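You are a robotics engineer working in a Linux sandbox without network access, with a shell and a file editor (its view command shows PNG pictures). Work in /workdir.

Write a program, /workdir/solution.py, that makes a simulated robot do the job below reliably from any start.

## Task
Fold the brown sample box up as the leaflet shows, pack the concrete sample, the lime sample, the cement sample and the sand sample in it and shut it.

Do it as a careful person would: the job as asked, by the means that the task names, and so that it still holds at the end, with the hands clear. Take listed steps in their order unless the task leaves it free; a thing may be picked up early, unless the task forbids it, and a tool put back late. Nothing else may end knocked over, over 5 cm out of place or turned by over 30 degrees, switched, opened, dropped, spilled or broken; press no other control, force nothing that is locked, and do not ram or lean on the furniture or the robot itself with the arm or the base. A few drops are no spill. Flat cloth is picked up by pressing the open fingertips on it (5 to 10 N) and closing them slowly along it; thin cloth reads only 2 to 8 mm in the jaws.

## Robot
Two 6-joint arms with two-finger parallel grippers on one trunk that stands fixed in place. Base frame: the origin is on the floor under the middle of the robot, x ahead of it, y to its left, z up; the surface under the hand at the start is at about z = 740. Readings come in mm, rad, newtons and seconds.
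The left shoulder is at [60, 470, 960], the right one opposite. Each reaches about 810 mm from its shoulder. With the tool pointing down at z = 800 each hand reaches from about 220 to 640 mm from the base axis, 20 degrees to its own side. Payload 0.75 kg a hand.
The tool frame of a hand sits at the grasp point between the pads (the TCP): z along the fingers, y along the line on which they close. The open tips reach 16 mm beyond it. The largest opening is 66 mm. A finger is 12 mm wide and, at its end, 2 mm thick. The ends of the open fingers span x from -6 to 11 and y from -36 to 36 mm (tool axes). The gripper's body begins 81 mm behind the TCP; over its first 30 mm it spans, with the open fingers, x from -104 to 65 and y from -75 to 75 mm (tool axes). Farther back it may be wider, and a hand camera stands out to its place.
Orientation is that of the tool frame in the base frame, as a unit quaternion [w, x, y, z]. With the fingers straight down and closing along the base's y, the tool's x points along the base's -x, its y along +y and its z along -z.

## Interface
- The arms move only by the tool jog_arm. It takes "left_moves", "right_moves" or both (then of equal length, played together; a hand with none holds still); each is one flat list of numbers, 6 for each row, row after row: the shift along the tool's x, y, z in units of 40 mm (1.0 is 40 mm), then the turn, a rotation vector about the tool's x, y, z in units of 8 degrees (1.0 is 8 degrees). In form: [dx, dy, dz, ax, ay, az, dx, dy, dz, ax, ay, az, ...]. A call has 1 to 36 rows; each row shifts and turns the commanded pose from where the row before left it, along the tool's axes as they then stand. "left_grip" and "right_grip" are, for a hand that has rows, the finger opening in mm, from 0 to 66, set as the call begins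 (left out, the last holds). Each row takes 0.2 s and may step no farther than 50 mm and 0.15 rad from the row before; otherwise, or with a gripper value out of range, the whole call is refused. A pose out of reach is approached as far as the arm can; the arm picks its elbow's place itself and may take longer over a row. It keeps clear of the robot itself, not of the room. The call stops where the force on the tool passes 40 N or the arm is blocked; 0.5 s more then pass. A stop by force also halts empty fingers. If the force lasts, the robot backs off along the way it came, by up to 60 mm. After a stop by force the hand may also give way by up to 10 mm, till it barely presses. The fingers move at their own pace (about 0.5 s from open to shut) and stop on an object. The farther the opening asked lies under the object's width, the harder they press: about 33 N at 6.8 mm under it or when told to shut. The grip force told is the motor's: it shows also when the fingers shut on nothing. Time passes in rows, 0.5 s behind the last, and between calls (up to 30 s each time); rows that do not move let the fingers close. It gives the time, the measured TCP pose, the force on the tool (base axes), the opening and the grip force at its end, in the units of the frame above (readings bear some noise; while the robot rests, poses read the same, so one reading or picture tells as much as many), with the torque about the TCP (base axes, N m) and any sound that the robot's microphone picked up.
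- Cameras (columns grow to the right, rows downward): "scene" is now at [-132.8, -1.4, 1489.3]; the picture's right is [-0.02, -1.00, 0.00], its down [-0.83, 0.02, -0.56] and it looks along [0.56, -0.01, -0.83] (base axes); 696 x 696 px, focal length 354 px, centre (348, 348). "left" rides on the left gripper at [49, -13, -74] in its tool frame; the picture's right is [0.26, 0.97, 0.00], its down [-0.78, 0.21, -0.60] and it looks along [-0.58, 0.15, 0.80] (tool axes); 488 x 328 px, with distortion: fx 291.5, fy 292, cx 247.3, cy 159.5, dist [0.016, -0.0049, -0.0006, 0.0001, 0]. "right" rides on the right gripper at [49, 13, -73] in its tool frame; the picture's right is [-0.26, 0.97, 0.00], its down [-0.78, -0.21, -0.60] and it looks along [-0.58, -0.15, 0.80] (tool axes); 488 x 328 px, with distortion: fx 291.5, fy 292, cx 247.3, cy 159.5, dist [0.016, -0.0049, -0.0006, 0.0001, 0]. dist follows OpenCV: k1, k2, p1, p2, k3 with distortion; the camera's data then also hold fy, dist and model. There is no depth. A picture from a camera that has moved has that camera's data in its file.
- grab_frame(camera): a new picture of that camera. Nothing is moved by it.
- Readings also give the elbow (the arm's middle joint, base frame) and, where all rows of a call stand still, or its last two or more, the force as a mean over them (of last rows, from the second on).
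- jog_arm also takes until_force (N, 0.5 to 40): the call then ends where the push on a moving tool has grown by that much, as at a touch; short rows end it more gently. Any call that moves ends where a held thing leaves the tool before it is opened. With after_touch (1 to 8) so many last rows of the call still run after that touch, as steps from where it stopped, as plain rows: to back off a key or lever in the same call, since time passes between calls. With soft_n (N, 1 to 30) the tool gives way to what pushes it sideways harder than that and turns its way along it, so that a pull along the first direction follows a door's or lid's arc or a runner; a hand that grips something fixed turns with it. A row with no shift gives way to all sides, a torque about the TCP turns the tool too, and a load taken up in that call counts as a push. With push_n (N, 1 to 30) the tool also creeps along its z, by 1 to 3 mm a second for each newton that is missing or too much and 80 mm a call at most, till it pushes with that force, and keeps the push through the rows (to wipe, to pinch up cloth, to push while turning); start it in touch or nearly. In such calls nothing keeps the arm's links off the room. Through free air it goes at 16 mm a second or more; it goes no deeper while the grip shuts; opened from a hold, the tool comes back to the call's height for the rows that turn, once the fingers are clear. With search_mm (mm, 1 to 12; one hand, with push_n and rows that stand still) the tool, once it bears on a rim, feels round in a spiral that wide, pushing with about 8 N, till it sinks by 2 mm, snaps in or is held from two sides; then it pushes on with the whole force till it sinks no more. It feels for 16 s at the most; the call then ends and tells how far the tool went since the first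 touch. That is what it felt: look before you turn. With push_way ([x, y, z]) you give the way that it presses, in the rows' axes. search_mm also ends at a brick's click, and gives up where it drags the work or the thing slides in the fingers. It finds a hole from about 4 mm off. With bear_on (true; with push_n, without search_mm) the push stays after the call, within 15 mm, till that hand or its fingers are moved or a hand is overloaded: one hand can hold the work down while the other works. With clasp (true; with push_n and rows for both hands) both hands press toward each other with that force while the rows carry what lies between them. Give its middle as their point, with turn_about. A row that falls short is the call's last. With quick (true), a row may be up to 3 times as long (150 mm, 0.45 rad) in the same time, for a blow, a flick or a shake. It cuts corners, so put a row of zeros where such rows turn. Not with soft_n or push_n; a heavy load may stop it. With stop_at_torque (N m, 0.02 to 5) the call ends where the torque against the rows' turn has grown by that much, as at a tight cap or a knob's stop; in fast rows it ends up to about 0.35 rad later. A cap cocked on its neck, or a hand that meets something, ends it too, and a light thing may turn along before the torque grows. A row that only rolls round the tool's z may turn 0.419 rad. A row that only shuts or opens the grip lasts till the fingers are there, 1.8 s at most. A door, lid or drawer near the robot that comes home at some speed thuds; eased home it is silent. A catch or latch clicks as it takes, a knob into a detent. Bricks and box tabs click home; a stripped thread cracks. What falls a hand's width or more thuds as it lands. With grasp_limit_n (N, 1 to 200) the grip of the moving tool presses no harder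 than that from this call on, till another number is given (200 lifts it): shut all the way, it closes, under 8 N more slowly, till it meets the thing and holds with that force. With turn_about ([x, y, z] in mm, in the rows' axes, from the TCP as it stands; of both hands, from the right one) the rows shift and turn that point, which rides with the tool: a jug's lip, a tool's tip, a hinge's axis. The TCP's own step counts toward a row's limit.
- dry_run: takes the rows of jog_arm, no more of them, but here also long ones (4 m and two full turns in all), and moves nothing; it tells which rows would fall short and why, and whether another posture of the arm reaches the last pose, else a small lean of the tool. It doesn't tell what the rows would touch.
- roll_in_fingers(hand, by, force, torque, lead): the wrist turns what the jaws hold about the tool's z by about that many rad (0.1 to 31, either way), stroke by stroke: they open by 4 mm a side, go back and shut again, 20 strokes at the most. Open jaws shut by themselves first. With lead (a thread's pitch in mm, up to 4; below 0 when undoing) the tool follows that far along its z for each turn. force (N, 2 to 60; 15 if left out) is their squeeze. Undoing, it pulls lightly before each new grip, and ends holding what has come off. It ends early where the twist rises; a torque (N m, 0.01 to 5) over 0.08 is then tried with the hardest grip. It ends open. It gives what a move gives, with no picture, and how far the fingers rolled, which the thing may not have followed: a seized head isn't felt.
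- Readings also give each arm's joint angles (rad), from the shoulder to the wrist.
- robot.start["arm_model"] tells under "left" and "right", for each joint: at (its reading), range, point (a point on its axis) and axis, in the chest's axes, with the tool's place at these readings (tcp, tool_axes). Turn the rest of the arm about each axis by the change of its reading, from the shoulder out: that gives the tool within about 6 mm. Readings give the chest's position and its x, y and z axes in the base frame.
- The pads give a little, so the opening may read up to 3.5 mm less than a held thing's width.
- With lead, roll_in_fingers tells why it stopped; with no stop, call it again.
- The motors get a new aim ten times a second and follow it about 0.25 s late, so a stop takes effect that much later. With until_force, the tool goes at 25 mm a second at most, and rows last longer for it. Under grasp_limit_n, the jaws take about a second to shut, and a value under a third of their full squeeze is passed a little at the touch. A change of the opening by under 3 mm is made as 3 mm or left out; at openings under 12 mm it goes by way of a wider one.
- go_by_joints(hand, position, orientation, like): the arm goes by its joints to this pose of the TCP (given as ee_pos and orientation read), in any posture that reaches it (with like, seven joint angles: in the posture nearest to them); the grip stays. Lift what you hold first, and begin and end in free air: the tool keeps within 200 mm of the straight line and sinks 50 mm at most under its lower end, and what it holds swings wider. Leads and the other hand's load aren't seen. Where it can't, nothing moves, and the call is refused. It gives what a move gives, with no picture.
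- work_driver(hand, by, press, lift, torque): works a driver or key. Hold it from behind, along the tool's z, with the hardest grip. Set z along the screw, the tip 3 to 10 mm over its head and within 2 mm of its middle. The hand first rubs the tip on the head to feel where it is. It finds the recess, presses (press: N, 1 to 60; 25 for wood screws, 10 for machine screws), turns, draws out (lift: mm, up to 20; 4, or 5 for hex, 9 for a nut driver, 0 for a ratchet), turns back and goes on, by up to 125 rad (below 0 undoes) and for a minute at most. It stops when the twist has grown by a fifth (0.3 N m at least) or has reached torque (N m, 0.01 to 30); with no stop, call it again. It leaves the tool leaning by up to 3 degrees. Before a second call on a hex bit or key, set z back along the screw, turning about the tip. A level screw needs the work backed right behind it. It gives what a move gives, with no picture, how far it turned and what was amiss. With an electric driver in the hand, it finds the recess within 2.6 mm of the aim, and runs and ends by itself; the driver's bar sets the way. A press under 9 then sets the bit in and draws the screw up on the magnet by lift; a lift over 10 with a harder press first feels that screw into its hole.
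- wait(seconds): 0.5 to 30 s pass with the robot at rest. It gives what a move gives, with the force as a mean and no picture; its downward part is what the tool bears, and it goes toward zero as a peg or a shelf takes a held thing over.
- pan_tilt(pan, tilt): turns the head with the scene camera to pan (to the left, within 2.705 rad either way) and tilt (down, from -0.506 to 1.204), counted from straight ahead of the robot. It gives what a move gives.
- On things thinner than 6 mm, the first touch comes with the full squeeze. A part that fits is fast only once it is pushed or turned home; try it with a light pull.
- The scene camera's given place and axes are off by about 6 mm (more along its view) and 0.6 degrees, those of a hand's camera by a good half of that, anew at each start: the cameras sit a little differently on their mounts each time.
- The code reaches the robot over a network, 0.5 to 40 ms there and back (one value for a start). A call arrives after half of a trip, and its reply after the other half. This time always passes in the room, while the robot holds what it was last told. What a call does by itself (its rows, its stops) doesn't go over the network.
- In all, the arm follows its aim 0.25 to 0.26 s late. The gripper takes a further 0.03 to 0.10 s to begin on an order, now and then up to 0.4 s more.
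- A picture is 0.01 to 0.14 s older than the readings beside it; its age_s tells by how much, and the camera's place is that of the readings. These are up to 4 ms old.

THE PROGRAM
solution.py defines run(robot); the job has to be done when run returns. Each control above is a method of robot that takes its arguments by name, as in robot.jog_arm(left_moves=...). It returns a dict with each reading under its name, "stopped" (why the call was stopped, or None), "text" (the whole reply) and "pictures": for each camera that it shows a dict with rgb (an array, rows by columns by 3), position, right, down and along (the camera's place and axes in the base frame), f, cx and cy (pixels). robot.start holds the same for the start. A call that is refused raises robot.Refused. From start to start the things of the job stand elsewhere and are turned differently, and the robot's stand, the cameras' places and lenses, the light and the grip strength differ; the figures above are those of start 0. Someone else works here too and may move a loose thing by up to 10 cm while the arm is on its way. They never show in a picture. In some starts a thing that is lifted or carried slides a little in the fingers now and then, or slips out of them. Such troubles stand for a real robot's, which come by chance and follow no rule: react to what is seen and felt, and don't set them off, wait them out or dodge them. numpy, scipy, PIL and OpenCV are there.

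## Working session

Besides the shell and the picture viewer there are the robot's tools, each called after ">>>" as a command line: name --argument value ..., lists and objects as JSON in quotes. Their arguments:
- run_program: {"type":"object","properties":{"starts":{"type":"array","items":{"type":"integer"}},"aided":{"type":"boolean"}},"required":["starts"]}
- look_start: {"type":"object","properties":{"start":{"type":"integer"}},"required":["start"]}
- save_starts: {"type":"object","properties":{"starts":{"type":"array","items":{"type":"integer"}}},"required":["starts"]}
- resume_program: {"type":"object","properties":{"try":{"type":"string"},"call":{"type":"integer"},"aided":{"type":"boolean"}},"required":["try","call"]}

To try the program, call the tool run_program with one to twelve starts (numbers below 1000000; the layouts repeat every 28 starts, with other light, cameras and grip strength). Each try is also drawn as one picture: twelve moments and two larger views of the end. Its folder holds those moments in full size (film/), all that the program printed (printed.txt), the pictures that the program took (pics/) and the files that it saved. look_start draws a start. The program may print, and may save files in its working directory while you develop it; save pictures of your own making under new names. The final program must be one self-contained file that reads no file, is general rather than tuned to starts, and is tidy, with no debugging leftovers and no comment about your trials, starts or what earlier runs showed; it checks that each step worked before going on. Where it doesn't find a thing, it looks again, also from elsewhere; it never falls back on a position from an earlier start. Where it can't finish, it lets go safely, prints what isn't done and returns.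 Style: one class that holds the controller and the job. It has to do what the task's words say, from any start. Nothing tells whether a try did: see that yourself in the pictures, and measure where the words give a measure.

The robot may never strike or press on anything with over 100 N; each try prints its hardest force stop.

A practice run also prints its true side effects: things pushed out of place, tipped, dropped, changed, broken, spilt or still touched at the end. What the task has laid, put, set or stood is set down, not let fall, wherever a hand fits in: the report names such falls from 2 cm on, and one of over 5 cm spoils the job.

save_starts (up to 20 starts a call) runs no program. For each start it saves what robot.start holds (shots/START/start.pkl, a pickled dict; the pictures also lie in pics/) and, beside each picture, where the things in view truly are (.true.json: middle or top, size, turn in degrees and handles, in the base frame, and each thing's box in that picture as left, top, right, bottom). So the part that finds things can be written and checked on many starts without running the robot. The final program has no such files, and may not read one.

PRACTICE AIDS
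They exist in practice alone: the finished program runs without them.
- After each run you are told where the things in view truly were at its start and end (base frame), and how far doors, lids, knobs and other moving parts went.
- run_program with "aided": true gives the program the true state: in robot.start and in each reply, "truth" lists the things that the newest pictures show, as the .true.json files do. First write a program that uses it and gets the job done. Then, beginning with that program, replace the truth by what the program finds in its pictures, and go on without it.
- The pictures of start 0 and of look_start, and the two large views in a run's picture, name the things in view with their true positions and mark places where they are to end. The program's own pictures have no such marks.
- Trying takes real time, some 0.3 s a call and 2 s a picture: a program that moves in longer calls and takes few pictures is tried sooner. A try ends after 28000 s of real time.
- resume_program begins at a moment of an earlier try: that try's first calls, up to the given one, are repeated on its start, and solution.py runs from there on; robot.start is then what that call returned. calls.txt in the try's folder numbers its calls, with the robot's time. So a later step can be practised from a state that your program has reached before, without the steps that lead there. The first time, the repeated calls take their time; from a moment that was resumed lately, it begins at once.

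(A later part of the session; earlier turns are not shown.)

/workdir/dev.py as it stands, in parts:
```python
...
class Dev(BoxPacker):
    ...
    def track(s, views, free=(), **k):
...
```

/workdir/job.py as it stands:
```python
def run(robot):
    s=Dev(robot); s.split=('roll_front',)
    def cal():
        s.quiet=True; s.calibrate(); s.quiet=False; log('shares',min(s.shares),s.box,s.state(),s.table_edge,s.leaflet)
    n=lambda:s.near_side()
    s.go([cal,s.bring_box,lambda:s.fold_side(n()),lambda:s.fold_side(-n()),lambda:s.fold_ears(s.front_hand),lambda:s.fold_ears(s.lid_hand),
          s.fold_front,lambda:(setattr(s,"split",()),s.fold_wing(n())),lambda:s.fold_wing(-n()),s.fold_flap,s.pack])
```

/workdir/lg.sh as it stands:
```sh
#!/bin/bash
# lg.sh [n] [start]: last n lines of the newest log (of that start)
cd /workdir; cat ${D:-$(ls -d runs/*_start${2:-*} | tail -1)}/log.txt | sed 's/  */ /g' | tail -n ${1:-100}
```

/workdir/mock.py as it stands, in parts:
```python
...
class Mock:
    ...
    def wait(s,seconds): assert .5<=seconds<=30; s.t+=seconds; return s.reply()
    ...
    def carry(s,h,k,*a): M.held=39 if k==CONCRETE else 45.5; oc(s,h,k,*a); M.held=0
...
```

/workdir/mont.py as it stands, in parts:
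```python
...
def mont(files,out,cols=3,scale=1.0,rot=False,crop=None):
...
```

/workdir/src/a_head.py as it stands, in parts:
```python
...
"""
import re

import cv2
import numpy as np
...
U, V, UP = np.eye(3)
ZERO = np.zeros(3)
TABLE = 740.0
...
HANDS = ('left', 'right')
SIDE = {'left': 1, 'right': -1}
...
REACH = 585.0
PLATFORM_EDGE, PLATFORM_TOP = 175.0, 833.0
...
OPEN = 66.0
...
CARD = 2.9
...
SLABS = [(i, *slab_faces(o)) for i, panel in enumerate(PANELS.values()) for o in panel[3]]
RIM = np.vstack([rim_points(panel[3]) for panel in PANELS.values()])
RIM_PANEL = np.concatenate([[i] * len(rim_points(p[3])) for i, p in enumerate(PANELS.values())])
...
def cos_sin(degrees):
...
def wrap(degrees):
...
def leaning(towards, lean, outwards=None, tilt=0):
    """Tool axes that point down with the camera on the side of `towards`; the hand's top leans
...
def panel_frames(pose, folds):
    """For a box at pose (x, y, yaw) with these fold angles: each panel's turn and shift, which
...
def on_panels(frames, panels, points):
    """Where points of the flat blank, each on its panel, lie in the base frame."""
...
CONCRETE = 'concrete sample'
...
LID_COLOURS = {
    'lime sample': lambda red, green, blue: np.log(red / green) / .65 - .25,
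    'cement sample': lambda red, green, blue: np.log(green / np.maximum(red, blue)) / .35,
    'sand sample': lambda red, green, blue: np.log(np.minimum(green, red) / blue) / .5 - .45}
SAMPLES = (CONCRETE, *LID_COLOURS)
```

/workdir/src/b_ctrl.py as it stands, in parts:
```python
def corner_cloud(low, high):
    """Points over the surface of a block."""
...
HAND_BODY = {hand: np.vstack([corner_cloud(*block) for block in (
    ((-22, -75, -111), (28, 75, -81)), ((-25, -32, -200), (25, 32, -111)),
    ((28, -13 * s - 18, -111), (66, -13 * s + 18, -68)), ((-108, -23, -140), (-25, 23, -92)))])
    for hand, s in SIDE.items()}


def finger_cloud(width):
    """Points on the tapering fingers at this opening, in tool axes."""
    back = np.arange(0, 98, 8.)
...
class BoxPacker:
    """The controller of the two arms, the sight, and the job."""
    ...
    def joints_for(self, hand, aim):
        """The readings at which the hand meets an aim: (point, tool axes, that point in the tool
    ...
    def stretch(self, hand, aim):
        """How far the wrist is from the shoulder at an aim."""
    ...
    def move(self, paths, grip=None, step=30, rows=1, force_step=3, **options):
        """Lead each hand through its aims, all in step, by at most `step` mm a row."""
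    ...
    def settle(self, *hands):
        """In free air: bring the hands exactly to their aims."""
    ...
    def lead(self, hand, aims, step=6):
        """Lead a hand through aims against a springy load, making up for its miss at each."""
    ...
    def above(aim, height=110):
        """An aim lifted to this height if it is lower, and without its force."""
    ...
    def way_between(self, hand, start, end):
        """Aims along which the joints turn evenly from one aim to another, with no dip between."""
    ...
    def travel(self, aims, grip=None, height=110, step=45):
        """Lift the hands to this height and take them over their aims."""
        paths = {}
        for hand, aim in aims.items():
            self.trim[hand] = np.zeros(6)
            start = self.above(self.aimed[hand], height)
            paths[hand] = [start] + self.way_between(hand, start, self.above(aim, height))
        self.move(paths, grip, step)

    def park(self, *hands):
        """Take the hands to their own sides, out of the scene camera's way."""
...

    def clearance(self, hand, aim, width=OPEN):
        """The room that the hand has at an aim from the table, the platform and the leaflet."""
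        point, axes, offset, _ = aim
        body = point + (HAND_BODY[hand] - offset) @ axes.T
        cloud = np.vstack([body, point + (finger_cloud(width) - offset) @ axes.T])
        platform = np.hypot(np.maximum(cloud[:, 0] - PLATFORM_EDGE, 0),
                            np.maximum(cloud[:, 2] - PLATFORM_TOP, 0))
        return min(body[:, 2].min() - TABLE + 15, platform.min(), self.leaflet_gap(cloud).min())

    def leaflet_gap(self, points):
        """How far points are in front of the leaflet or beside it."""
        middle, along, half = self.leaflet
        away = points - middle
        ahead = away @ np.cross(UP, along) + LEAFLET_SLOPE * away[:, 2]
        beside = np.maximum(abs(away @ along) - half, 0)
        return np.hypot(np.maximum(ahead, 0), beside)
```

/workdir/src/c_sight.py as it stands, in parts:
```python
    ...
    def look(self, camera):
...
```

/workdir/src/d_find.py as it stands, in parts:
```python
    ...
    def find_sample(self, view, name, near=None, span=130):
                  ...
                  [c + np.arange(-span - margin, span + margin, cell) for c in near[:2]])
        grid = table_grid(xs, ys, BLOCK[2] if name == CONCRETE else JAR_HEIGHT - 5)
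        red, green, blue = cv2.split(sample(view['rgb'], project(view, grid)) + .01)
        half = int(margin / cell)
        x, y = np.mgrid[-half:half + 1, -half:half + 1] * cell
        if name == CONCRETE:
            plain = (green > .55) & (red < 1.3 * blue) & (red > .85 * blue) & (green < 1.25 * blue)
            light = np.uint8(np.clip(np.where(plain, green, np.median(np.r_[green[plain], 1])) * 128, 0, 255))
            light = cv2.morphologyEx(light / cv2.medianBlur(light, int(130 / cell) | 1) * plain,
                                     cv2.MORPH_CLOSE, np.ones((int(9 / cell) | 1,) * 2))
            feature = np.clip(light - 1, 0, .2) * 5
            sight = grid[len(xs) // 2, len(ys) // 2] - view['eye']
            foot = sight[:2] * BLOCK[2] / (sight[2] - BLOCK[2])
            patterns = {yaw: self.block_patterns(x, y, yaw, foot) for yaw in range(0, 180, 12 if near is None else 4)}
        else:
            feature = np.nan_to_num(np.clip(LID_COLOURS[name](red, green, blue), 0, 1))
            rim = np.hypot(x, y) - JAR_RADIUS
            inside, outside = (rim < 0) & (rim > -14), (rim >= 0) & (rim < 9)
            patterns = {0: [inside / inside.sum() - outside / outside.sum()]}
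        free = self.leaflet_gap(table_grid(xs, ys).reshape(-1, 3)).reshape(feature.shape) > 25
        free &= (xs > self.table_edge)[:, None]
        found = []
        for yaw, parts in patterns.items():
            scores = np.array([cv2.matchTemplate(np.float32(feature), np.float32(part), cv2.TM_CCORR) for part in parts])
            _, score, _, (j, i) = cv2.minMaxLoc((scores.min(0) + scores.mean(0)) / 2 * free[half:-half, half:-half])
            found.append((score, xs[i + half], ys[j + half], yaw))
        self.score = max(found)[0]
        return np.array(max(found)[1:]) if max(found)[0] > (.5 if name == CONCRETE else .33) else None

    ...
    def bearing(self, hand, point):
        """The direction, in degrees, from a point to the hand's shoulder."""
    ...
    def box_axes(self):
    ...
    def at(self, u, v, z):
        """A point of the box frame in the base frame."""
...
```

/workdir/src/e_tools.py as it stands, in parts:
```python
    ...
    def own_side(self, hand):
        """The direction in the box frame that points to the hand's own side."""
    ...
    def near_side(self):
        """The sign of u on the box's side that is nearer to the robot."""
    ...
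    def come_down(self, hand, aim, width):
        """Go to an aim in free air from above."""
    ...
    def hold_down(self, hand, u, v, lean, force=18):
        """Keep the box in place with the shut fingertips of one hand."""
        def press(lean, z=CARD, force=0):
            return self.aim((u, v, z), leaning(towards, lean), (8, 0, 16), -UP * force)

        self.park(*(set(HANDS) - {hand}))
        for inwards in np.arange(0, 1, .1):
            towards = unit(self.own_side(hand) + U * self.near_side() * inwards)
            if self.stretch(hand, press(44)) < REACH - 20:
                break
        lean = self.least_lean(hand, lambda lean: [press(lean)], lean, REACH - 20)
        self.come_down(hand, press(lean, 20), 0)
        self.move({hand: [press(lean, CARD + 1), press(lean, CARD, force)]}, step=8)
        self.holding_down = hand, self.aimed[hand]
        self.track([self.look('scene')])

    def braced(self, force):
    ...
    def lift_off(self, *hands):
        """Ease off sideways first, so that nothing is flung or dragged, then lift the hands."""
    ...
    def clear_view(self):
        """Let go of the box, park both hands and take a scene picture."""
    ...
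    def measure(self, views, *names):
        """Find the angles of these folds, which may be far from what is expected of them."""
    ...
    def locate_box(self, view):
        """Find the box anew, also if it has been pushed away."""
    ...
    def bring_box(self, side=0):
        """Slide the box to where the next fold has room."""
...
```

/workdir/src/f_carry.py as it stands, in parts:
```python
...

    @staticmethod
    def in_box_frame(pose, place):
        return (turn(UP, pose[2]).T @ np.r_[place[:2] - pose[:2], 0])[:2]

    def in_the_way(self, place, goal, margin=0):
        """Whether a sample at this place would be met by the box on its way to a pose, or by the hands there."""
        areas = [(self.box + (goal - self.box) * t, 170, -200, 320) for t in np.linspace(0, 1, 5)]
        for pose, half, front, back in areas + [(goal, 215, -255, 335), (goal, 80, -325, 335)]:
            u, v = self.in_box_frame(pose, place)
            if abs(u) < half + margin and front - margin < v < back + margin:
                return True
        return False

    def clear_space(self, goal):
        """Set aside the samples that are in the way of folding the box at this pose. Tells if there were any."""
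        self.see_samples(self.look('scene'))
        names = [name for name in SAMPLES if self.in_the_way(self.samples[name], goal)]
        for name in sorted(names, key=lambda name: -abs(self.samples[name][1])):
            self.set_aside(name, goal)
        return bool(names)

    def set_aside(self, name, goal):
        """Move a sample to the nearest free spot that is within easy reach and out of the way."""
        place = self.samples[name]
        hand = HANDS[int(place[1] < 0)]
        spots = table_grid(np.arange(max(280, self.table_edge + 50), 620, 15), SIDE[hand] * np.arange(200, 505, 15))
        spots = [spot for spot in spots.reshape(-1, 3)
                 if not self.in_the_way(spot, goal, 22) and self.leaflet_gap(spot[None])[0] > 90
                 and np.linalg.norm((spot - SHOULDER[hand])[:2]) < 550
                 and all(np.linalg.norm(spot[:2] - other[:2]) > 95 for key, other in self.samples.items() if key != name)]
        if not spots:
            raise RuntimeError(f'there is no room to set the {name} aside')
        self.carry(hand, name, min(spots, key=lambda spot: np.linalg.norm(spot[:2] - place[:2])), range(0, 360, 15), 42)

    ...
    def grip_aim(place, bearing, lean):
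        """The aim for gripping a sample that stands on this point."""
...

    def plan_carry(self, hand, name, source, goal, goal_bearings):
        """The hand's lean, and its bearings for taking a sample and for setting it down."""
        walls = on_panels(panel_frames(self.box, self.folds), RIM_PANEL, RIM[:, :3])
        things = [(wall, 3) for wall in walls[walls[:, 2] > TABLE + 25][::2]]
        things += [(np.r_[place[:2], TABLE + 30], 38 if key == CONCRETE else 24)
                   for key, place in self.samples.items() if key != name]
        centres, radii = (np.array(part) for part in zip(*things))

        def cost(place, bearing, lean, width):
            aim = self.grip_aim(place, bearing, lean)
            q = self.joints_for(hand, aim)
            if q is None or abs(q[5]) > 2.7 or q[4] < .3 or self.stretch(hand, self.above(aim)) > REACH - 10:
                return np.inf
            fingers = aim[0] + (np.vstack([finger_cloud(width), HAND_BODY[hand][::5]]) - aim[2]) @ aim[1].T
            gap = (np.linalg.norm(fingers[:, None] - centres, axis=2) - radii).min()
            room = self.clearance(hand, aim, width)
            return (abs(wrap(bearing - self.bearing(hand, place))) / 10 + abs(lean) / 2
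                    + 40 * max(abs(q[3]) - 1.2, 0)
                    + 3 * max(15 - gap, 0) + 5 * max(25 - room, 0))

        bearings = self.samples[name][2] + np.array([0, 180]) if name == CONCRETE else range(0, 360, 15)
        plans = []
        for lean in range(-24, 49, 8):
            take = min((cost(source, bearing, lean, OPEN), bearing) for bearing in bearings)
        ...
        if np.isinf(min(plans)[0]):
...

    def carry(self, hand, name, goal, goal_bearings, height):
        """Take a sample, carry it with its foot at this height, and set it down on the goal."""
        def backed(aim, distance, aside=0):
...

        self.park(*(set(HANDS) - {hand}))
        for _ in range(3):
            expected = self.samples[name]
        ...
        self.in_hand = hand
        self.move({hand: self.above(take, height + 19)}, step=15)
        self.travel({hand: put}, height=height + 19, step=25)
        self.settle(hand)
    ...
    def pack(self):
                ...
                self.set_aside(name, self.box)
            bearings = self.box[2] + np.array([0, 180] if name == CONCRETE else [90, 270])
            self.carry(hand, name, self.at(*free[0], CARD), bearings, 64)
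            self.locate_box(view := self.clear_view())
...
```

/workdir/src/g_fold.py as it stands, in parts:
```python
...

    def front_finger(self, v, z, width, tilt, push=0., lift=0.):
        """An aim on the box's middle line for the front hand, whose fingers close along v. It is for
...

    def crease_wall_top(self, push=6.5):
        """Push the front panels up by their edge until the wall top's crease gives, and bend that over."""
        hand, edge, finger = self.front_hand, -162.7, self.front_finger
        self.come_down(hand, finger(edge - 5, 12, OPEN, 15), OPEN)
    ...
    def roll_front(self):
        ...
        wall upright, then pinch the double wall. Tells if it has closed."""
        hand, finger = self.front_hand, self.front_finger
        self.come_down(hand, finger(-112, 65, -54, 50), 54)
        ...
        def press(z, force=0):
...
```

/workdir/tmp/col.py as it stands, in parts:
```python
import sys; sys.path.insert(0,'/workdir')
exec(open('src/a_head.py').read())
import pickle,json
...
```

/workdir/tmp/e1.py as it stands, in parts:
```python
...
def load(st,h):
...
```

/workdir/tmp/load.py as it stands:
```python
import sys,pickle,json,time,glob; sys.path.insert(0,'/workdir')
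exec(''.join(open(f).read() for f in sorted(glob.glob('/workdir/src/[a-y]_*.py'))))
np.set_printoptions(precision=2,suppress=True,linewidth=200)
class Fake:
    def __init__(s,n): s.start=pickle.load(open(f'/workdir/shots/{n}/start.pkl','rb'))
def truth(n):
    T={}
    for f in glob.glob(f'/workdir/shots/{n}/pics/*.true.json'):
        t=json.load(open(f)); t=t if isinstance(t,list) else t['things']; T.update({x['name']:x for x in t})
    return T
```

>>> resume_program --try "044_start17" --call 442 --aided true

```text
start 17: the program ran to its end; ended at 876 s after 39 calls; force stops 0; side effects: none; picture: runs/045_start17/film.png
truly, at the start (base frame, mm): brown sample box middle [391.0, 48.0, 741.0], turned 176.0 degrees; concrete sample middle [378.0, -331.0, 754.0], turned 176.0 degrees; brown sample box inside top [391.0, 46.0, 743.0], turned 176.0 degrees; lime sample middle [557.0, 234.0, 756.0], turned 34.0 degrees; cement sample middle [508.0, -288.0, 756.0], turned -67.0 degrees; sand sample middle [570.0, 377.0, 756.0], turned -175.0 degrees; brown sample box lid middle [377.0, -133.0, 741.0], turned to 0.0 degrees (shut 90.0, open 0.0); brown sample box lid flap middle [371.0, -216.0, 741.0], turned to 0.0 degrees (shut 90.0, open 0.0); brown sample box wall top middle [400.0, 166.0, 741.0], turned to -0.0 degrees (shut 90.0, open 0.0); brown sample box inner wall middle [402.0, 190.0, 741.0], turned to 0.0 degrees (shut 90.0, open 0.0); brown sample box front wall middle [398.0, 141.0, 741.0], turned to -0.0 degrees (shut 90.0, open 0.0); brown sample box left lid wing middle [480.0, -143.0, 741.0], turned to 0.0 degrees (shut 90.0, open 0.0); brown sample box right front ear middle [285.0, 152.0, 741.0], turned to -0.0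 degrees (shut 90.0, open 0.0); brown sample box right lid wing middle [274.0, -128.0, 741.0], turned to 0.0 degrees (shut 90.0, open 0.0); brown sample box back wall middle [384.0, -45.0, 741.0], turned to -0.0 degrees (shut 90.0, open 0.0); brown sample box left front ear middle [511.0, 135.0, 741.0], turned to -0.0 degrees (shut 90.0, open 0.0)
truly, at the end (base frame, mm): brown sample box middle [393.0, 63.0, 742.0], turned -179.0 degrees; concrete sample middle [378.0, -331.0, 754.0], turned 176.0 degrees; brown sample box inside top [393.0, 61.0, 743.0], turned -179.0 degrees; lime sample middle [485.0, 423.0, 756.0], turned 64.0 degrees; cement sample middle [515.0, -323.0, 756.0], turned -67.0 degrees; sand sample middle [570.0, 377.0, 756.0], turned -175.0 degrees; brown sample box lid flap middle [397.0, -194.0, 756.0], turned to 59.8 degrees (shut 90.0, open 0.0); brown sample box right lid wing middle [307.0, -123.0, 758.0], turned to 83.0 degrees (shut 90.0, open 0.0); brown sample box lid middle [396.0, -119.0, 741.0], turned to 0.0 degrees (shut 90.0, open 0.0); brown sample box left lid wing middle [481.0, -120.0, 758.0], turned to 96.3 degrees (shut 90.0, open 0.0); brown sample box back wall middle [395.0, -31.0, 742.0], turned to -0.0 degrees (shut 90.0, open 0.0); brown sample box left back ear middle [462.0, -4.0, 763.0], turned to 90.7 degrees (shut 90.0, open 0.0); brown sample box right side middle [301.0, 61.0, 763.0], turned to 89.3 degrees (shut 90.0, open 0.0); brown sample box wall top middle [392.0, 131.0, 784.0], turned to 91.5 degrees (shut 90.0, open 0.0); brown sample box left side middle [485.0, 64.0, 763.0], turned to 89.2 degrees (shut 90.0, open 0.0); brown sample box front wall middle [392.0, 135.0, 763.0], turned to 89.3 degrees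 (shut 90.0, open 0.0)
truly, parts that move: brown sample box lid turns from 90 (shut) to 0 (open) degrees: 0 at the start, 0 to 0.2 on the way, 0 at the end; brown sample box lid flap turns from 90 (shut) to 0 (open) degrees: 0 at the start, 0 to 112.3 on the way, 59.8 at the end; brown sample box wall top turns from 90 (shut) to 0 (open) degrees: -0 at the start, -0 to 91.6 on the way, 91.5 at the end; brown sample box inner wall turns from 90 (shut) to 0 (open) degrees: 0 at the start, 0 to 87.6 on the way, 87.6 at the end; brown sample box front wall turns from 90 (shut) to 0 (open) degrees: -0 at the start, -0 to 89.3 on the way, 89.3 at the end; brown sample box left lid wing turns from 90 (shut) to 0 (open) degrees: 0 at the start, 0 to 172 on the way, 96.3 at the end; brown sample box right front ear turns from 90 (shut) to 0 (open) degrees: -0 at the start, -0 to -0 on the way, -0 at the end; brown sample box right lid wing turns from 90 (shut) to 0 (open) degrees: 0 at the start, 0 to 153.2 on the way, 83 at the end
```

```bash
cd /workdir && ./lg.sh 200 | cut -c1-150 | grep -v "^travel\|lift_off" | awk '/stage 10/{p=1} !(p&&/carry/)' | head -90
```

```text
=== stage 9 after call 442
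track ['scene'] 0.99 [398.1 60.3 181.4] 
[829] hold_down l(-13,184,2)e(-3,-1,-1)w0F(1,4,22) box(394,59,-179.0,t0) 
track ['scene'] 0.98 [399.5 60.7 181. ] 
[836] lift_edge r(8,287,1)e(-2,0,2)w26F(6,4,15) box(393,59,-179.0,t0) 
[839] lift_edge r(9,279,1)e(-1,-3,2)w30F(9,27,14) l(-12,183,1)e(-2,-2,-2)w0F(-4,-8,21) box(394,59,-179.0,t0) 
[841] lift_edge r(9,274,21)e(-1,2,-2)w29F(-1,18,1) box(394,60,-179.0,t0) fl=36 
[842] lift_edge r(12,287,15)e(2,0,0)w26 l(-12,183,1)e(-3,-2,-2)w0F(-1,6,22) fl=15 
track ['scene'] 1.01 [399.6 61.2 180.9] 
[846] raise_panel r(7,274,12)e(-3,10,-3)w28F(5,11,-3) fl=34 
[846] lead r(7,251,24)e(-3,-9,5)w27F(-2,5,-7) box(394,61,-179.0,t0) fl=81 
[847] lead r(10,248,24)e(0,-7,3)w27F(-8,1,-3) fl=88 
[848] lead r(14,244,23)e(4,-6,0)w27F(-7,1,-3) fl=100 
[849] lead r(15,241,22)e(5,-3,0)w27F(-4,4,1) fl=105 
[850] lead r(15,241,22)e(5,-4,0)w27F(3,6,6) fl=107 
[850] lead r(14,239,21)e(4,-5,-2)w27F(6,7,4) fl=112 
[855] raise_panel r(15,283,83)e(5,3,-7)w26 fl=60 
track ['scene', 'right'] 1.00 [398.1 64.7 181.3] flap=60 
=== stage 10 after call 475
track ['scene'] 1.00 [397.8 64.6 181.3] 
ast):
 File "solution.py", line 1435, in go
 if f: s.attempt(f) if getattr(s, 'retry', 0) else f()
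 ~^^
 File "solution.py", line 1122, in pack
 ~~~~~~~~~~^^^^^^^^^^^^^^^^^^^^^^^^^^^^^^^^^^^^^^^^^^^^^^^^^^^
 raise RuntimeError(f'the {name} is no longer where it was')
RuntimeError: the concrete sample is no longer where it was
```

```bash
cd /workdir && sed -i 's/P\[-3:\]/P[-2:]/; s/t,50)/t,110)/' tmp/blk.py && python3 tmp/blk.py 045_start17 | head -3;  python3 mont.py runs/045_start17/pics/$(ls runs/045_start17/pics | grep png | tail -1) tmp/m.png -c 2 -s .8
```

```text
scene 477 [ 385.  -331.5  176. ] 0.7779964208602905 [ 378. -331.    0.]
right 481 None 0.43021681904792786 [ 378. -331.    0.]
[ 265.32 -308.37  893.15] [ 0.76 -0.21 -0.62] [ 0.26 -0.04 -0.97]
```

View /workdir/tmp/m.png

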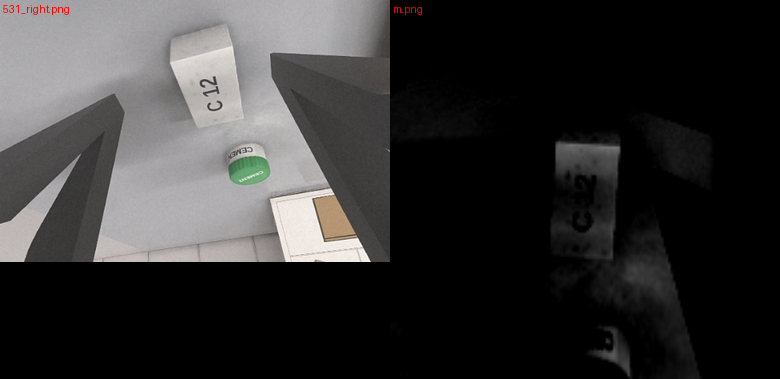

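```bash
cd /workdir && python3 - <<'EOF'
p='src/d_find.py'; s=open(p).read()
a=s.index("            light = cv2.morphologyEx(light / cv2"); b=s.index("            sight = grid[")
s=s[:a]+'''            light = cv2.morphologyEx(np.where(plain, light / cv2.medianBlur(light, int(130 / cell) | 1), .9),
                                     cv2.MORPH_CLOSE, np.ones((int(9 / cell) | 1,) * 2))
            feature = 5 * (np.clip(light, 1, 1.2) if view['camera'] == 'scene' else np.clip(light, .8, 1.3))
'''+s[b:]
open(p,'w').write(s)
EOF
python3 tmp/blk.py 045_start17 | head -2; sed -i 's/P\[-2:\]/P[-int(sys.argv[2]):]/' tmp/blk.py; python3 tmp/blk.py 042_start17 3 | head -3; python3 tmp/t6.py | head -3
```

```text
scene 477 [ 385.  -331.5  176. ] 0.7779967784881592 [ 378. -331.    0.]
right 481 [ 385.  -328.5  176. ] 0.6097908616065979 [ 378. -331.    0.]
right 490 [ 385.  -328.5  176. ] 0.9966428875923157 [ 378. -331.    0.]
right 494 [ 385.  -328.5  176. ] 1.430568814277649 [ 378. -331.    0.]
right 498 [ 385.  -328.5  176. ] 0.9535422921180725 [ 378. -331.    0.]
0: 0.77 0.89 false0.45 2/0 | 1: 0.80 0.86 false0.57 5/0 | 2: 0.83 0.88 false0.48 3/-1 | 3: 0.75 0.91 false0.33 5/-2
4: 0.82 0.86 false0.51 3/1 | 5: 0.79 0.89 false0.41 9/2 | 6: 0.83 0.88 false0.51 6/-1 | 7: 0.81 0.88 false0.23 6/1
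8: 0.74 0.75 false0.38 3/1 | 9: 0.84 0.86 false0.34 10/1 | 10: 0.84 0.87 false0.24 5/1 | 11: 0.78 0.82 false0.30 4/-1
```

```bash
cd /workdir && python3 - <<'EOF'
p='src/d_find.py'; s=open(p).read()
s=s.replace("(.5 if name == CONCRETE else .33)","(.5 if name == CONCRETE and view['camera'] == 'scene' else .33)")
open(p,'w').write(s)
EOF
ls *.png tmp/*.png 2>/dev/null | head -40; ls runs | head -8; ls runs/002*/pics | head -30 | tr '\n' ' '
```

```text
tmp/all0.png
tmp/all1.png
tmp/avg.png
tmp/m.png
tmp/o0.png
tmp/o10.png
tmp/o11.png
tmp/o12.png
tmp/o18.png
tmp/o19.png
tmp/o20.png
tmp/o24.png
tmp/o25.png
tmp/o26.png
tmp/o3.png
tmp/o4.png
tmp/o5.png
tmp/o7.png
003_start0
004_start0
005_start0
006_start0
007_start0
007_start17
007_start21
008_start0ls: cannot access 'runs/002*/pics': No such file or directory
```

```bash
cd /workdir && python3 - <<'EOF'
import glob,numpy as np
from PIL import Image
best=[]
for f in glob.glob('runs/00[3-7]*/pics/*_[lr]*.png')+glob.glob('runs/03[1-3]*/pics/*_[lr]*.png'):
    a=np.asarray(Image.open(f).convert('RGB')).astype(int); best.append(((a.min(2)>195).mean(),f))
best.sort(reverse=True); print(best[:6])
from mont import mont; mont([f for _,f in best[:2]],'tmp/m.png',2,1.2,True)
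EOF
```

```text
[(np.float64(0.43874325269892045), 'runs/004_start0/pics/002_left.png'), (np.float64(0.3941173530587765), 'runs/004_start0/pics/007_left.png'), (np.float64(0.38954418232706917), 'runs/004_start0/pics/013_right.png'), (np.float64(0.38589564174330265), 'runs/007_start0/pics/143_left.png'), (np.float64(0.3820096961215514), 'runs/004_start0/pics/005_left.png'), (np.float64(0.3795794182327069), 'runs/004_start0/pics/014_right.png')]
```

View /workdir/tmp/m.png

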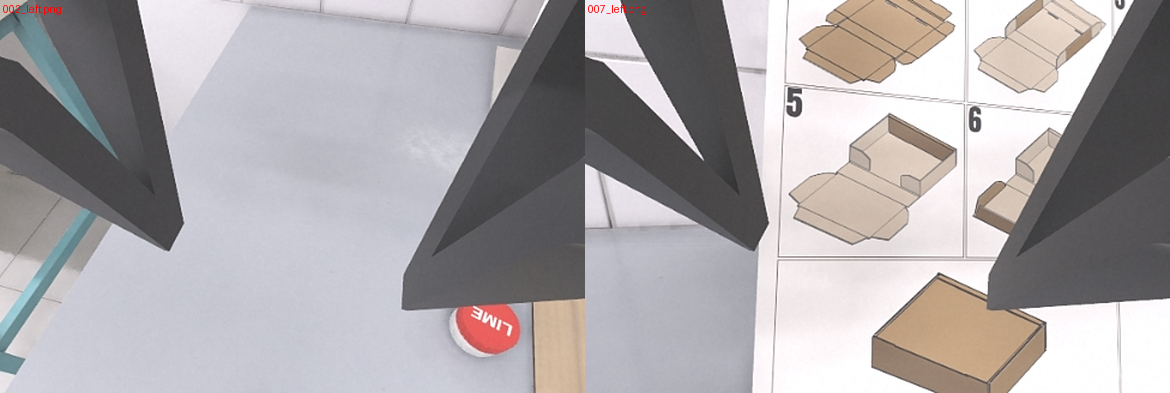

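```bash
cd /workdir && cat > tmp/plc.py <<'EOF'
exec(open('/workdir/tmp/load.py').read())
S=pickle.load(open(f'/workdir/runs/045_start17/states.pkl','rb'))
b=BoxPacker.__new__(BoxPacker); b.__dict__.update(pickle.loads(S[max(S)][1]))
def gap(frames,P):
    g=np.inf
    for i,n,o in SLABS[1:]:
        g=min(g,(((P-frames[1][i])@frames[0][i])@n.T-o).max(1).min())
    return g
for bw in (0,42):
  b.folds['back wall']=bw
  for y in (65,10):
    b.box=np.array([400,y,180.]); fr=panel_frames(b.box,b.folds); hand=b.lid_hand
    for cell,bearings,h in (((37,33),range(0,360,10),'jar'),((-40,33),range(0,360,10),'jar'),((37,27),(0,180),'blk'),((37,-23),range(0,360,10),'jar'),((-40,-23),range(0,360,10),'jar')):
        res=[]
        for be in bearings:
            for lean in range(-24,49,4):
                aim=b.grip_aim(b.at(*cell,CARD),be,lean); q=b.joints_for(hand,aim)
                if q is None or abs(q[5])>2.7 or q[4]<.3 or b.stretch(hand,b.above(aim,165 if bw else 83))>575: continue
                P=aim[0]+(np.vstack([finger_cloud(56),HAND_BODY[hand]])-aim[2])@aim[1].T
                res.append((round(min(gap(fr,P),15)),-abs(lean),be,lean))
        print(bw,y,cell,h,sorted(res)[::-1][:3])
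EOF
python3 tmp/plc.py
```

```text
0 65 (37, 33) jar [(13, -8, 220, 8), (12, -4, 90, -4), (12, -8, 260, 8)]
0 65 (-40, 33) jar [(4, -24, 100, -24), (3, -20, 90, -20), (2, -28, 280, 28)]
0 65 (37, 27) blk [(-1, -12, 180, 12), (-1, -12, 0, -12), (-1, -16, 180, 16)]
0 65 (37, -23) jar [(15, -24, 280, 24), (15, -24, 100, -24), (15, -28, 280, 28)]
0 65 (-40, -23) jar [(15, -32, 240, 32), (14, -32, 250, 32), (14, -32, 230, 32)]
0 10 (37, 33) jar [(15, 0, 270, 0), (15, 0, 230, 0), (15, 0, 90, 0)]
0 10 (-40, 33) jar [(9, -8, 270, 8), (9, -8, 90, -8), (8, -4, 80, -4)]
0 10 (37, 27) blk [(2, 0, 180, 0), (2, 0, 0, 0), (2, -4, 180, 4)]
0 10 (37, -23) jar [(15, -4, 90, -4), (15, -8, 280, 8), (15, -8, 270, 8)]
0 10 (-40, -23) jar [(15, -28, 240, 28), (15, -32, 240, 32), (14, -24, 240, 24)]
42 65 (37, 33) jar [(11, -12, 220, 12), (10, -12, 250, 12), (10, -12, 230, 12)]
42 65 (-40, 33) jar [(1, -24, 260, 24), (1, -24, 240, 24), (1, -32, 220, 32)]
42 65 (37, 27) blk [(-1, -20, 180, 20), (-1, -20, 0, -20), (-1, -24, 180, 24)]
42 65 (37, -23) jar [(12, -24, 90, -24), (12, -36, 290, 36), (11, -28, 270, 28)]
42 65 (-40, -23) jar [(14, -36, 230, 36), (13, -36, 240, 36), (12, -36, 250, 36)]
42 10 (37, 33) jar [(15, 0, 270, 0), (15, 0, 230, 0), (15, 0, 220, 0)]
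42 10 (-40, 33) jar [(7, -12, 270, 12), (7, -12, 90, -12), (5, -12, 260, 12)]
42 10 (37, 27) blk [(2, 0, 180, 0), (2, 0, 0, 0), (2, -4, 180, 4)]
42 10 (37, -23) jar [(15, -12, 280, 12), (15, -12, 100, -12), (15, -16, 290, 16)]
42 10 (-40, -23) jar [(15, -28, 240, 28), (15, -32, 240, 32), (14, -24, 240, 24)]
```

```bash
cd /workdir && python3 - <<'EOF'
p='src/a_head.py'; s=open(p).read()
s=s.replace("SAMPLES = (CONCRETE, *LID_COLOURS)\ndef corner_cloud","SAMPLES = (CONCRETE, *LID_COLOURS)\n\n\ndef corner_cloud")
s=s.replace('''    for hand, s in SIDE.items()}


def finger_cloud''','''    for hand, s in SIDE.items()}
LOAD = corner_cloud((-36, -36, -19), (36, 36, 13))


def finger_cloud''')
open(p,'w').write(s)

p='src/b_ctrl.py'; s=open(p).read()
s=s.replace('''            paths[hand] = [start] + self.way_between(hand, start, self.above(aim, height))
        self.move(paths, grip, step)
''','''            way = [start] + self.way_between(hand, start, self.above(aim, height))
            heights = ndimage.maximum_filter1d([self.clear_height(hand, aim) for aim in way], 3)
            paths[hand] = list(map(self.above, way, heights))
        self.move(paths, grip, step)

    def clear_height(self, hand, aim):
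        """The height to which an aim has to be lifted for the hand and its load to be over the box."""
        cloud = np.vstack([self.hand_cloud(hand, aim), aim[0] + LOAD * (self.in_hand == hand)])
        top = on_panels(panel_frames(self.box, self.folds), RIM_PANEL, RIM[:, :3])[:, 2].max()
        rises = np.arange(0, top + 12 - cloud[:, 2].min(), 6)[::-1]
        return aim[0][2] - TABLE + next((rise + 6 for rise in rises if self.card_gap(cloud + rise * UP) < 10), 0)
''')
a=s.index("    def clearance"); b=s.index("    def leaflet_gap")
s=s[:a]+'''    @staticmethod
    def hand_cloud(hand, aim, width=OPEN):
        """Points over the hand's body and its fingers at an aim."""
        point, axes, offset, _ = aim
        return point + (np.vstack([HAND_BODY[hand], finger_cloud(width)]) - offset) @ axes.T

    def clearance(self, hand, aim, width=OPEN):
        """The room that the hand has at an aim from the table, the platform and the leaflet."""
        cloud = self.hand_cloud(hand, aim, width)
        platform = np.hypot(np.maximum(cloud[:, 0] - PLATFORM_EDGE, 0),
                            np.maximum(cloud[:, 2] - PLATFORM_TOP, 0))
        table = cloud[:len(HAND_BODY[hand]), 2].min() - TABLE + 15
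        return min(table, platform.min(), self.leaflet_gap(cloud).min())

    def card_gap(self, points):
        """How far these points keep from the box's card."""
        turns, shifts = panel_frames(self.box, self.folds)
        return min(((points - shifts[i]) @ (turns[i] @ normals.T) - offsets).max(1).min() for i, normals, offsets in SLABS)

'''+s[b:]
open(p,'w').write(s)

p='src/f_carry.py'; s=open(p).read()
a=s.index("        walls = on_panels"); b=s.index("        bearings = self.samples[name][2]")
s=s[:a]+'''        others = np.array([[*place[:2], TABLE + 25, 36 if key == CONCRETE else 24]
                           for key, place in self.samples.items() if key != name])

        def cost(place, bearing, lean, width):
            aim = self.grip_aim(place, bearing, lean)
            q = self.joints_for(hand, aim)
            if q is None or abs(q[5]) > 2.7 or q[4] < .3 or self.stretch(hand, self.above(aim)) > REACH - 10:
                return np.inf
            cloud = self.hand_cloud(hand, aim, width)
            gap = min((np.linalg.norm(cloud[:, None] - others[:, :3], axis=2) - others[:, 3]).min(), self.card_gap(cloud))
            return (abs(wrap(bearing - self.bearing(hand, place))) / 10 + abs(lean) / 2 + 40 * max(abs(q[3]) - 1.2, 0)
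                    + 4 * max(12 - gap, 0) + 5 * max(25 - self.clearance(hand, aim, width), 0))

'''+s[b:]
s=s.replace("def carry(self, hand, name, goal, goal_bearings, height):","def carry(self, hand, name, goal, goal_bearings):").replace("Take a sample, carry it with its foot at this height, and set it down on the goal.","Take a sample, carry it low, and set it down on the goal.")
s=s.replace("range(0, 360, 15), 42)","range(0, 360, 15))").replace("bearings, 64)","bearings)")
s=s.replace('''        self.move({hand: self.above(take, height + 19)}, step=15)
        self.travel({hand: put}, height=height + 19, step=25)''','''        self.move({hand: self.above(take, 62)}, step=15)
        self.travel({hand: put}, height=62, step=25)''')
s=s.replace("np.array([0, 180] if name == CONCRETE else [90, 270])","np.arange(0, 360, 180 if name == CONCRETE else 15)")
open(p,'w').write(s)

p='src/e_tools.py'; s=open(p).read()
s=s.replace('''        self.park(*(set(HANDS) - {hand}))
        for inwards''','''        for inwards''')
s=s.replace('''        self.come_down(hand, press(lean, 20), 0)
        self.move({hand: [press(lean, CARD + 1), press(lean, CARD, force)]}, step=8)
        self.holding_down = hand, self.aimed[hand]
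        self.track([self.look('scene')])
''','''        self.bear_down(hand, press(lean, CARD, force))

    def bear_down(self, hand, aim, width=0):
        """Set the fingertips down on an aim, and keep the box in place with its force."""
        self.park(*(set(HANDS) - {hand}))
        self.come_down(hand, (aim[0] + 17 * UP, *aim[1:3], ZERO), width)
        self.move({hand: [(aim[0] + UP, *aim[1:3], ZERO), aim]}, step=8)
        self.holding_down = hand, aim
        self.track([self.look('scene')])

    def finger(self, hand, v, z, width, tilt, push=0., lift=0.):
        """An aim on the box's middle line for a hand whose fingers close along v, with its top tilted to its
        own side. It is for the point between the tips that lies `width` / 2 towards that side."""
        outwards = self.own_side(hand)
        axes = leaning(U * self.near_side(), 0, outwards, tilt)
        return self.aim((0, v, z), axes, (2.5, width / 2 * np.sign(axes[:, 1] @ outwards), 16), UP * lift - outwards * push)
''')
open(p,'w').write(s)

p='src/g_fold.py'; s=open(p).read()
a=s.index("    def front_finger"); b=s.index("    def crease_wall_top")
s=s[:a]+s[b:]
s=s.replace("hand, edge, finger = self.front_hand, -162.7, self.front_finger","hand, edge, finger = self.front_hand, -162.7, partial(self.finger, self.front_hand)")
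s=s.replace("hand, finger = self.front_hand, self.front_finger","hand, finger = self.front_hand, partial(self.finger, self.front_hand)")
open(p,'w').write(s)
p='src/a_head.py'; s=open(p).read(); s=s.replace("import re\n","import re\nfrom functools import partial\n"); open(p,'w').write(s)

open('src/h_shut.py','w').write('''    # ---------------------------------------------------------------- the lid

    def behind_lid(self, wall, lid, along, width, tilt, force):
        """An aim for the lid hand's inner fingertip on the back of the lid, `along` from its hinge,
        with the back wall and the lid at these angles over the table."""
        way, normal = cos_sin(lid), cos_sin(lid + 90)
        v, z = np.array([71.7, CARD / 2]) + 43.1 * cos_sin(wall) + along * way - normal * CARD / 2
        return self.finger(self.lid_hand, v, z, -width - 4, tilt, -force * normal[0], force * normal[1])

    def raise_back_wall(self):
        """Lift the lid by its far end until the back wall stands against the ears."""
        hand = self.lid_hand

        def lifted(angle):
            point, axes, offset, force = self.behind_lid(angle, angle * 1.1, np.interp(angle, (20, 50), (133, 115)),
                                                         0, np.interp(angle, (0, 90), (46, 36)), 1.5)
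            thrust = self.box_axes() @ np.r_[0, -cos_sin(angle)] * np.interp(angle, (20, 40), (3, 0))
            return point, axes, offset, force + thrust

        self.bring_box()
        self.bear_down(self.front_hand, self.finger(self.front_hand, -10, CARD, 0, 20, 0, -15))
        self.come_down(hand, self.finger(hand, 285, 16, -4, 46), 0)
        self.move({hand: [self.finger(hand, 265, 5, -4, 46), self.finger(hand, 251, 4.5, -4, 46, 3)]}, step=5)
        self.move({hand: [lifted(angle) for angle in range(5, 71, 5)]}, step=6)
        self.lead(hand, [lifted(angle) for angle in (78, 86, 91, 91)])
        self.wait(5)
        self.trim[hand] = np.zeros(6)
        self.move({hand: [self.behind_lid(angle, angle, 115, 0, 40, 0) for angle in (75, 60, 45, 35)]
                   + [self.finger(hand, 270, 110, -4, 40)]}, step=15)
        self.folds['back wall'] = 45
        self.measure([self.clear_view()], 'back wall')

    def shut(self):
        """The lid hand lays the lid over and backs the wall; the front hand tucks the flap in."""
        front, back = self.front_hand, self.lid_hand
        tuck = partial(self.finger, front)

        def cupped(tilt, push):
            return self.finger(back, 72, 38, OPEN, tilt, push, -3)

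        self.locate_box(self.clear_view())
        self.bear_down(front, tuck(-68, 46, -30, 56, 0, -10), 30)
        rest = self.folds['back wall']
        self.come_down(back, self.finger(back, 290, 90, -70, 45), OPEN)
        way = [self.behind_lid(angle, angle * 1.1, 105, OPEN, 45, 1) for angle in np.linspace(rest - 10, 90, 6)]
        way += [self.behind_lid(91, lid, along, OPEN, 45, 3) for lid, along in ((108, 100), (112, 58), (125, 58), (138, 58))]
        self.move({back: way}, step=10)
        self.lead(back, [cupped(tilt, 2) for tilt in (42, 34, 28, 24, 24)])
        self.folds.update({'back wall': 90, 'lid': 72})
        self.track([self.look('scene')], ['lid', 'flap'])
        self.move({front: [tuck(-68, 46, -30, 56), tuck(-75, 54, -32, 60), tuck(-100, 60, -32, 62), tuck(-95, 82, -32, 62)]}, step=12)
        self.settle(front)
        self.move({front: tuck(-72, 76, -32, 62)}, step=5)
        self.settle(front)
        self.move({front: [tuck(-69, 70, -32, 62, 2), tuck(-65, 67, -32, 62, 6), tuck(-58, 67, -32, 62, 12), tuck(-58, 67, -32, 62, 15)],
                   back: [cupped(24, push) for push in (4, 8, 13, 15)]}, step=3, force_step=1.5)
        self.move({front: [tuck(-58, z, -32, 62, 15, -3) for z in (60, 54, 48)], back: [cupped(tilt, 15) for tilt in (21, 17, 14)]}, step=3)
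        self.move({front: tuck(-66, 48, -32, 62), back: cupped(14, 2)}, step=3, force_step=2)
        self.move({front: [tuck(-90, 52, -32, 60), tuck(-90, 85, -32, 45), tuck(-48, 85, -4, 20)]}, {front: 0}, step=12)
        self.move({front: [tuck(-48, 60, -4, 20), tuck(-50, 47, -4, 20, 0, -4), tuck(-50, 46, -4, 20, 0, -12)],
                   back: [cupped(tilt, 2) for tilt in (14, 10, 10)]}, step=4)
        self.wait(30)
        self.move({back: [self.finger(back, 80, 42, OPEN, 14), self.finger(back, 100, 100, OPEN, 14)]}, step=10)
        self.lift_off(front)
        self.holding_down = None
        self.folds.update({'lid': 90, 'flap': 90})
        self.locate_box(self.clear_view())
        self.wait(20)
        self.look('scene')

''')
EOF
sed -i 's/s.fold_flap,s.pack\])/s.fold_flap,s.raise_back_wall,s.pack,lambda:(setattr(s,"split",("shut",)),s.shut())])/' job.py; python3 mk.py && N=1 python3 mock.py 17 0 13 1 | cut -c1-700; python3 mk.py 045_start17 10
```

```text
17 t=0 {} Traceback (most recent call last):
  File "<string>", line 459, in park
  File "<string>", line 443, in travel
  File "<string>", line 449, in clear_height
NameError: name 'LOAD' is not defined

0 t=0 {} Traceback (most recent call last):
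  File "<string>", line 459, in park
  File "<string>", line 443, in travel
  File "<string>", line 449, in clear_height
NameError: name 'LOAD' is not defined

13 t=0 {} Traceback (most recent call last):
  File "<string>", line 459, in park
  File "<string>", line 443, in travel
  File "<string>", line 449, in clear_height
NameError: name 'LOAD' is not defined

1 t=0 {} Traceback (most recent call last):
  File "<string>", line 459, in park
  File "<string>", line 443, in travel
  File "<string>", line 449, in clear_height
NameError: name 'LOAD' is not defined

resume at call 475
```

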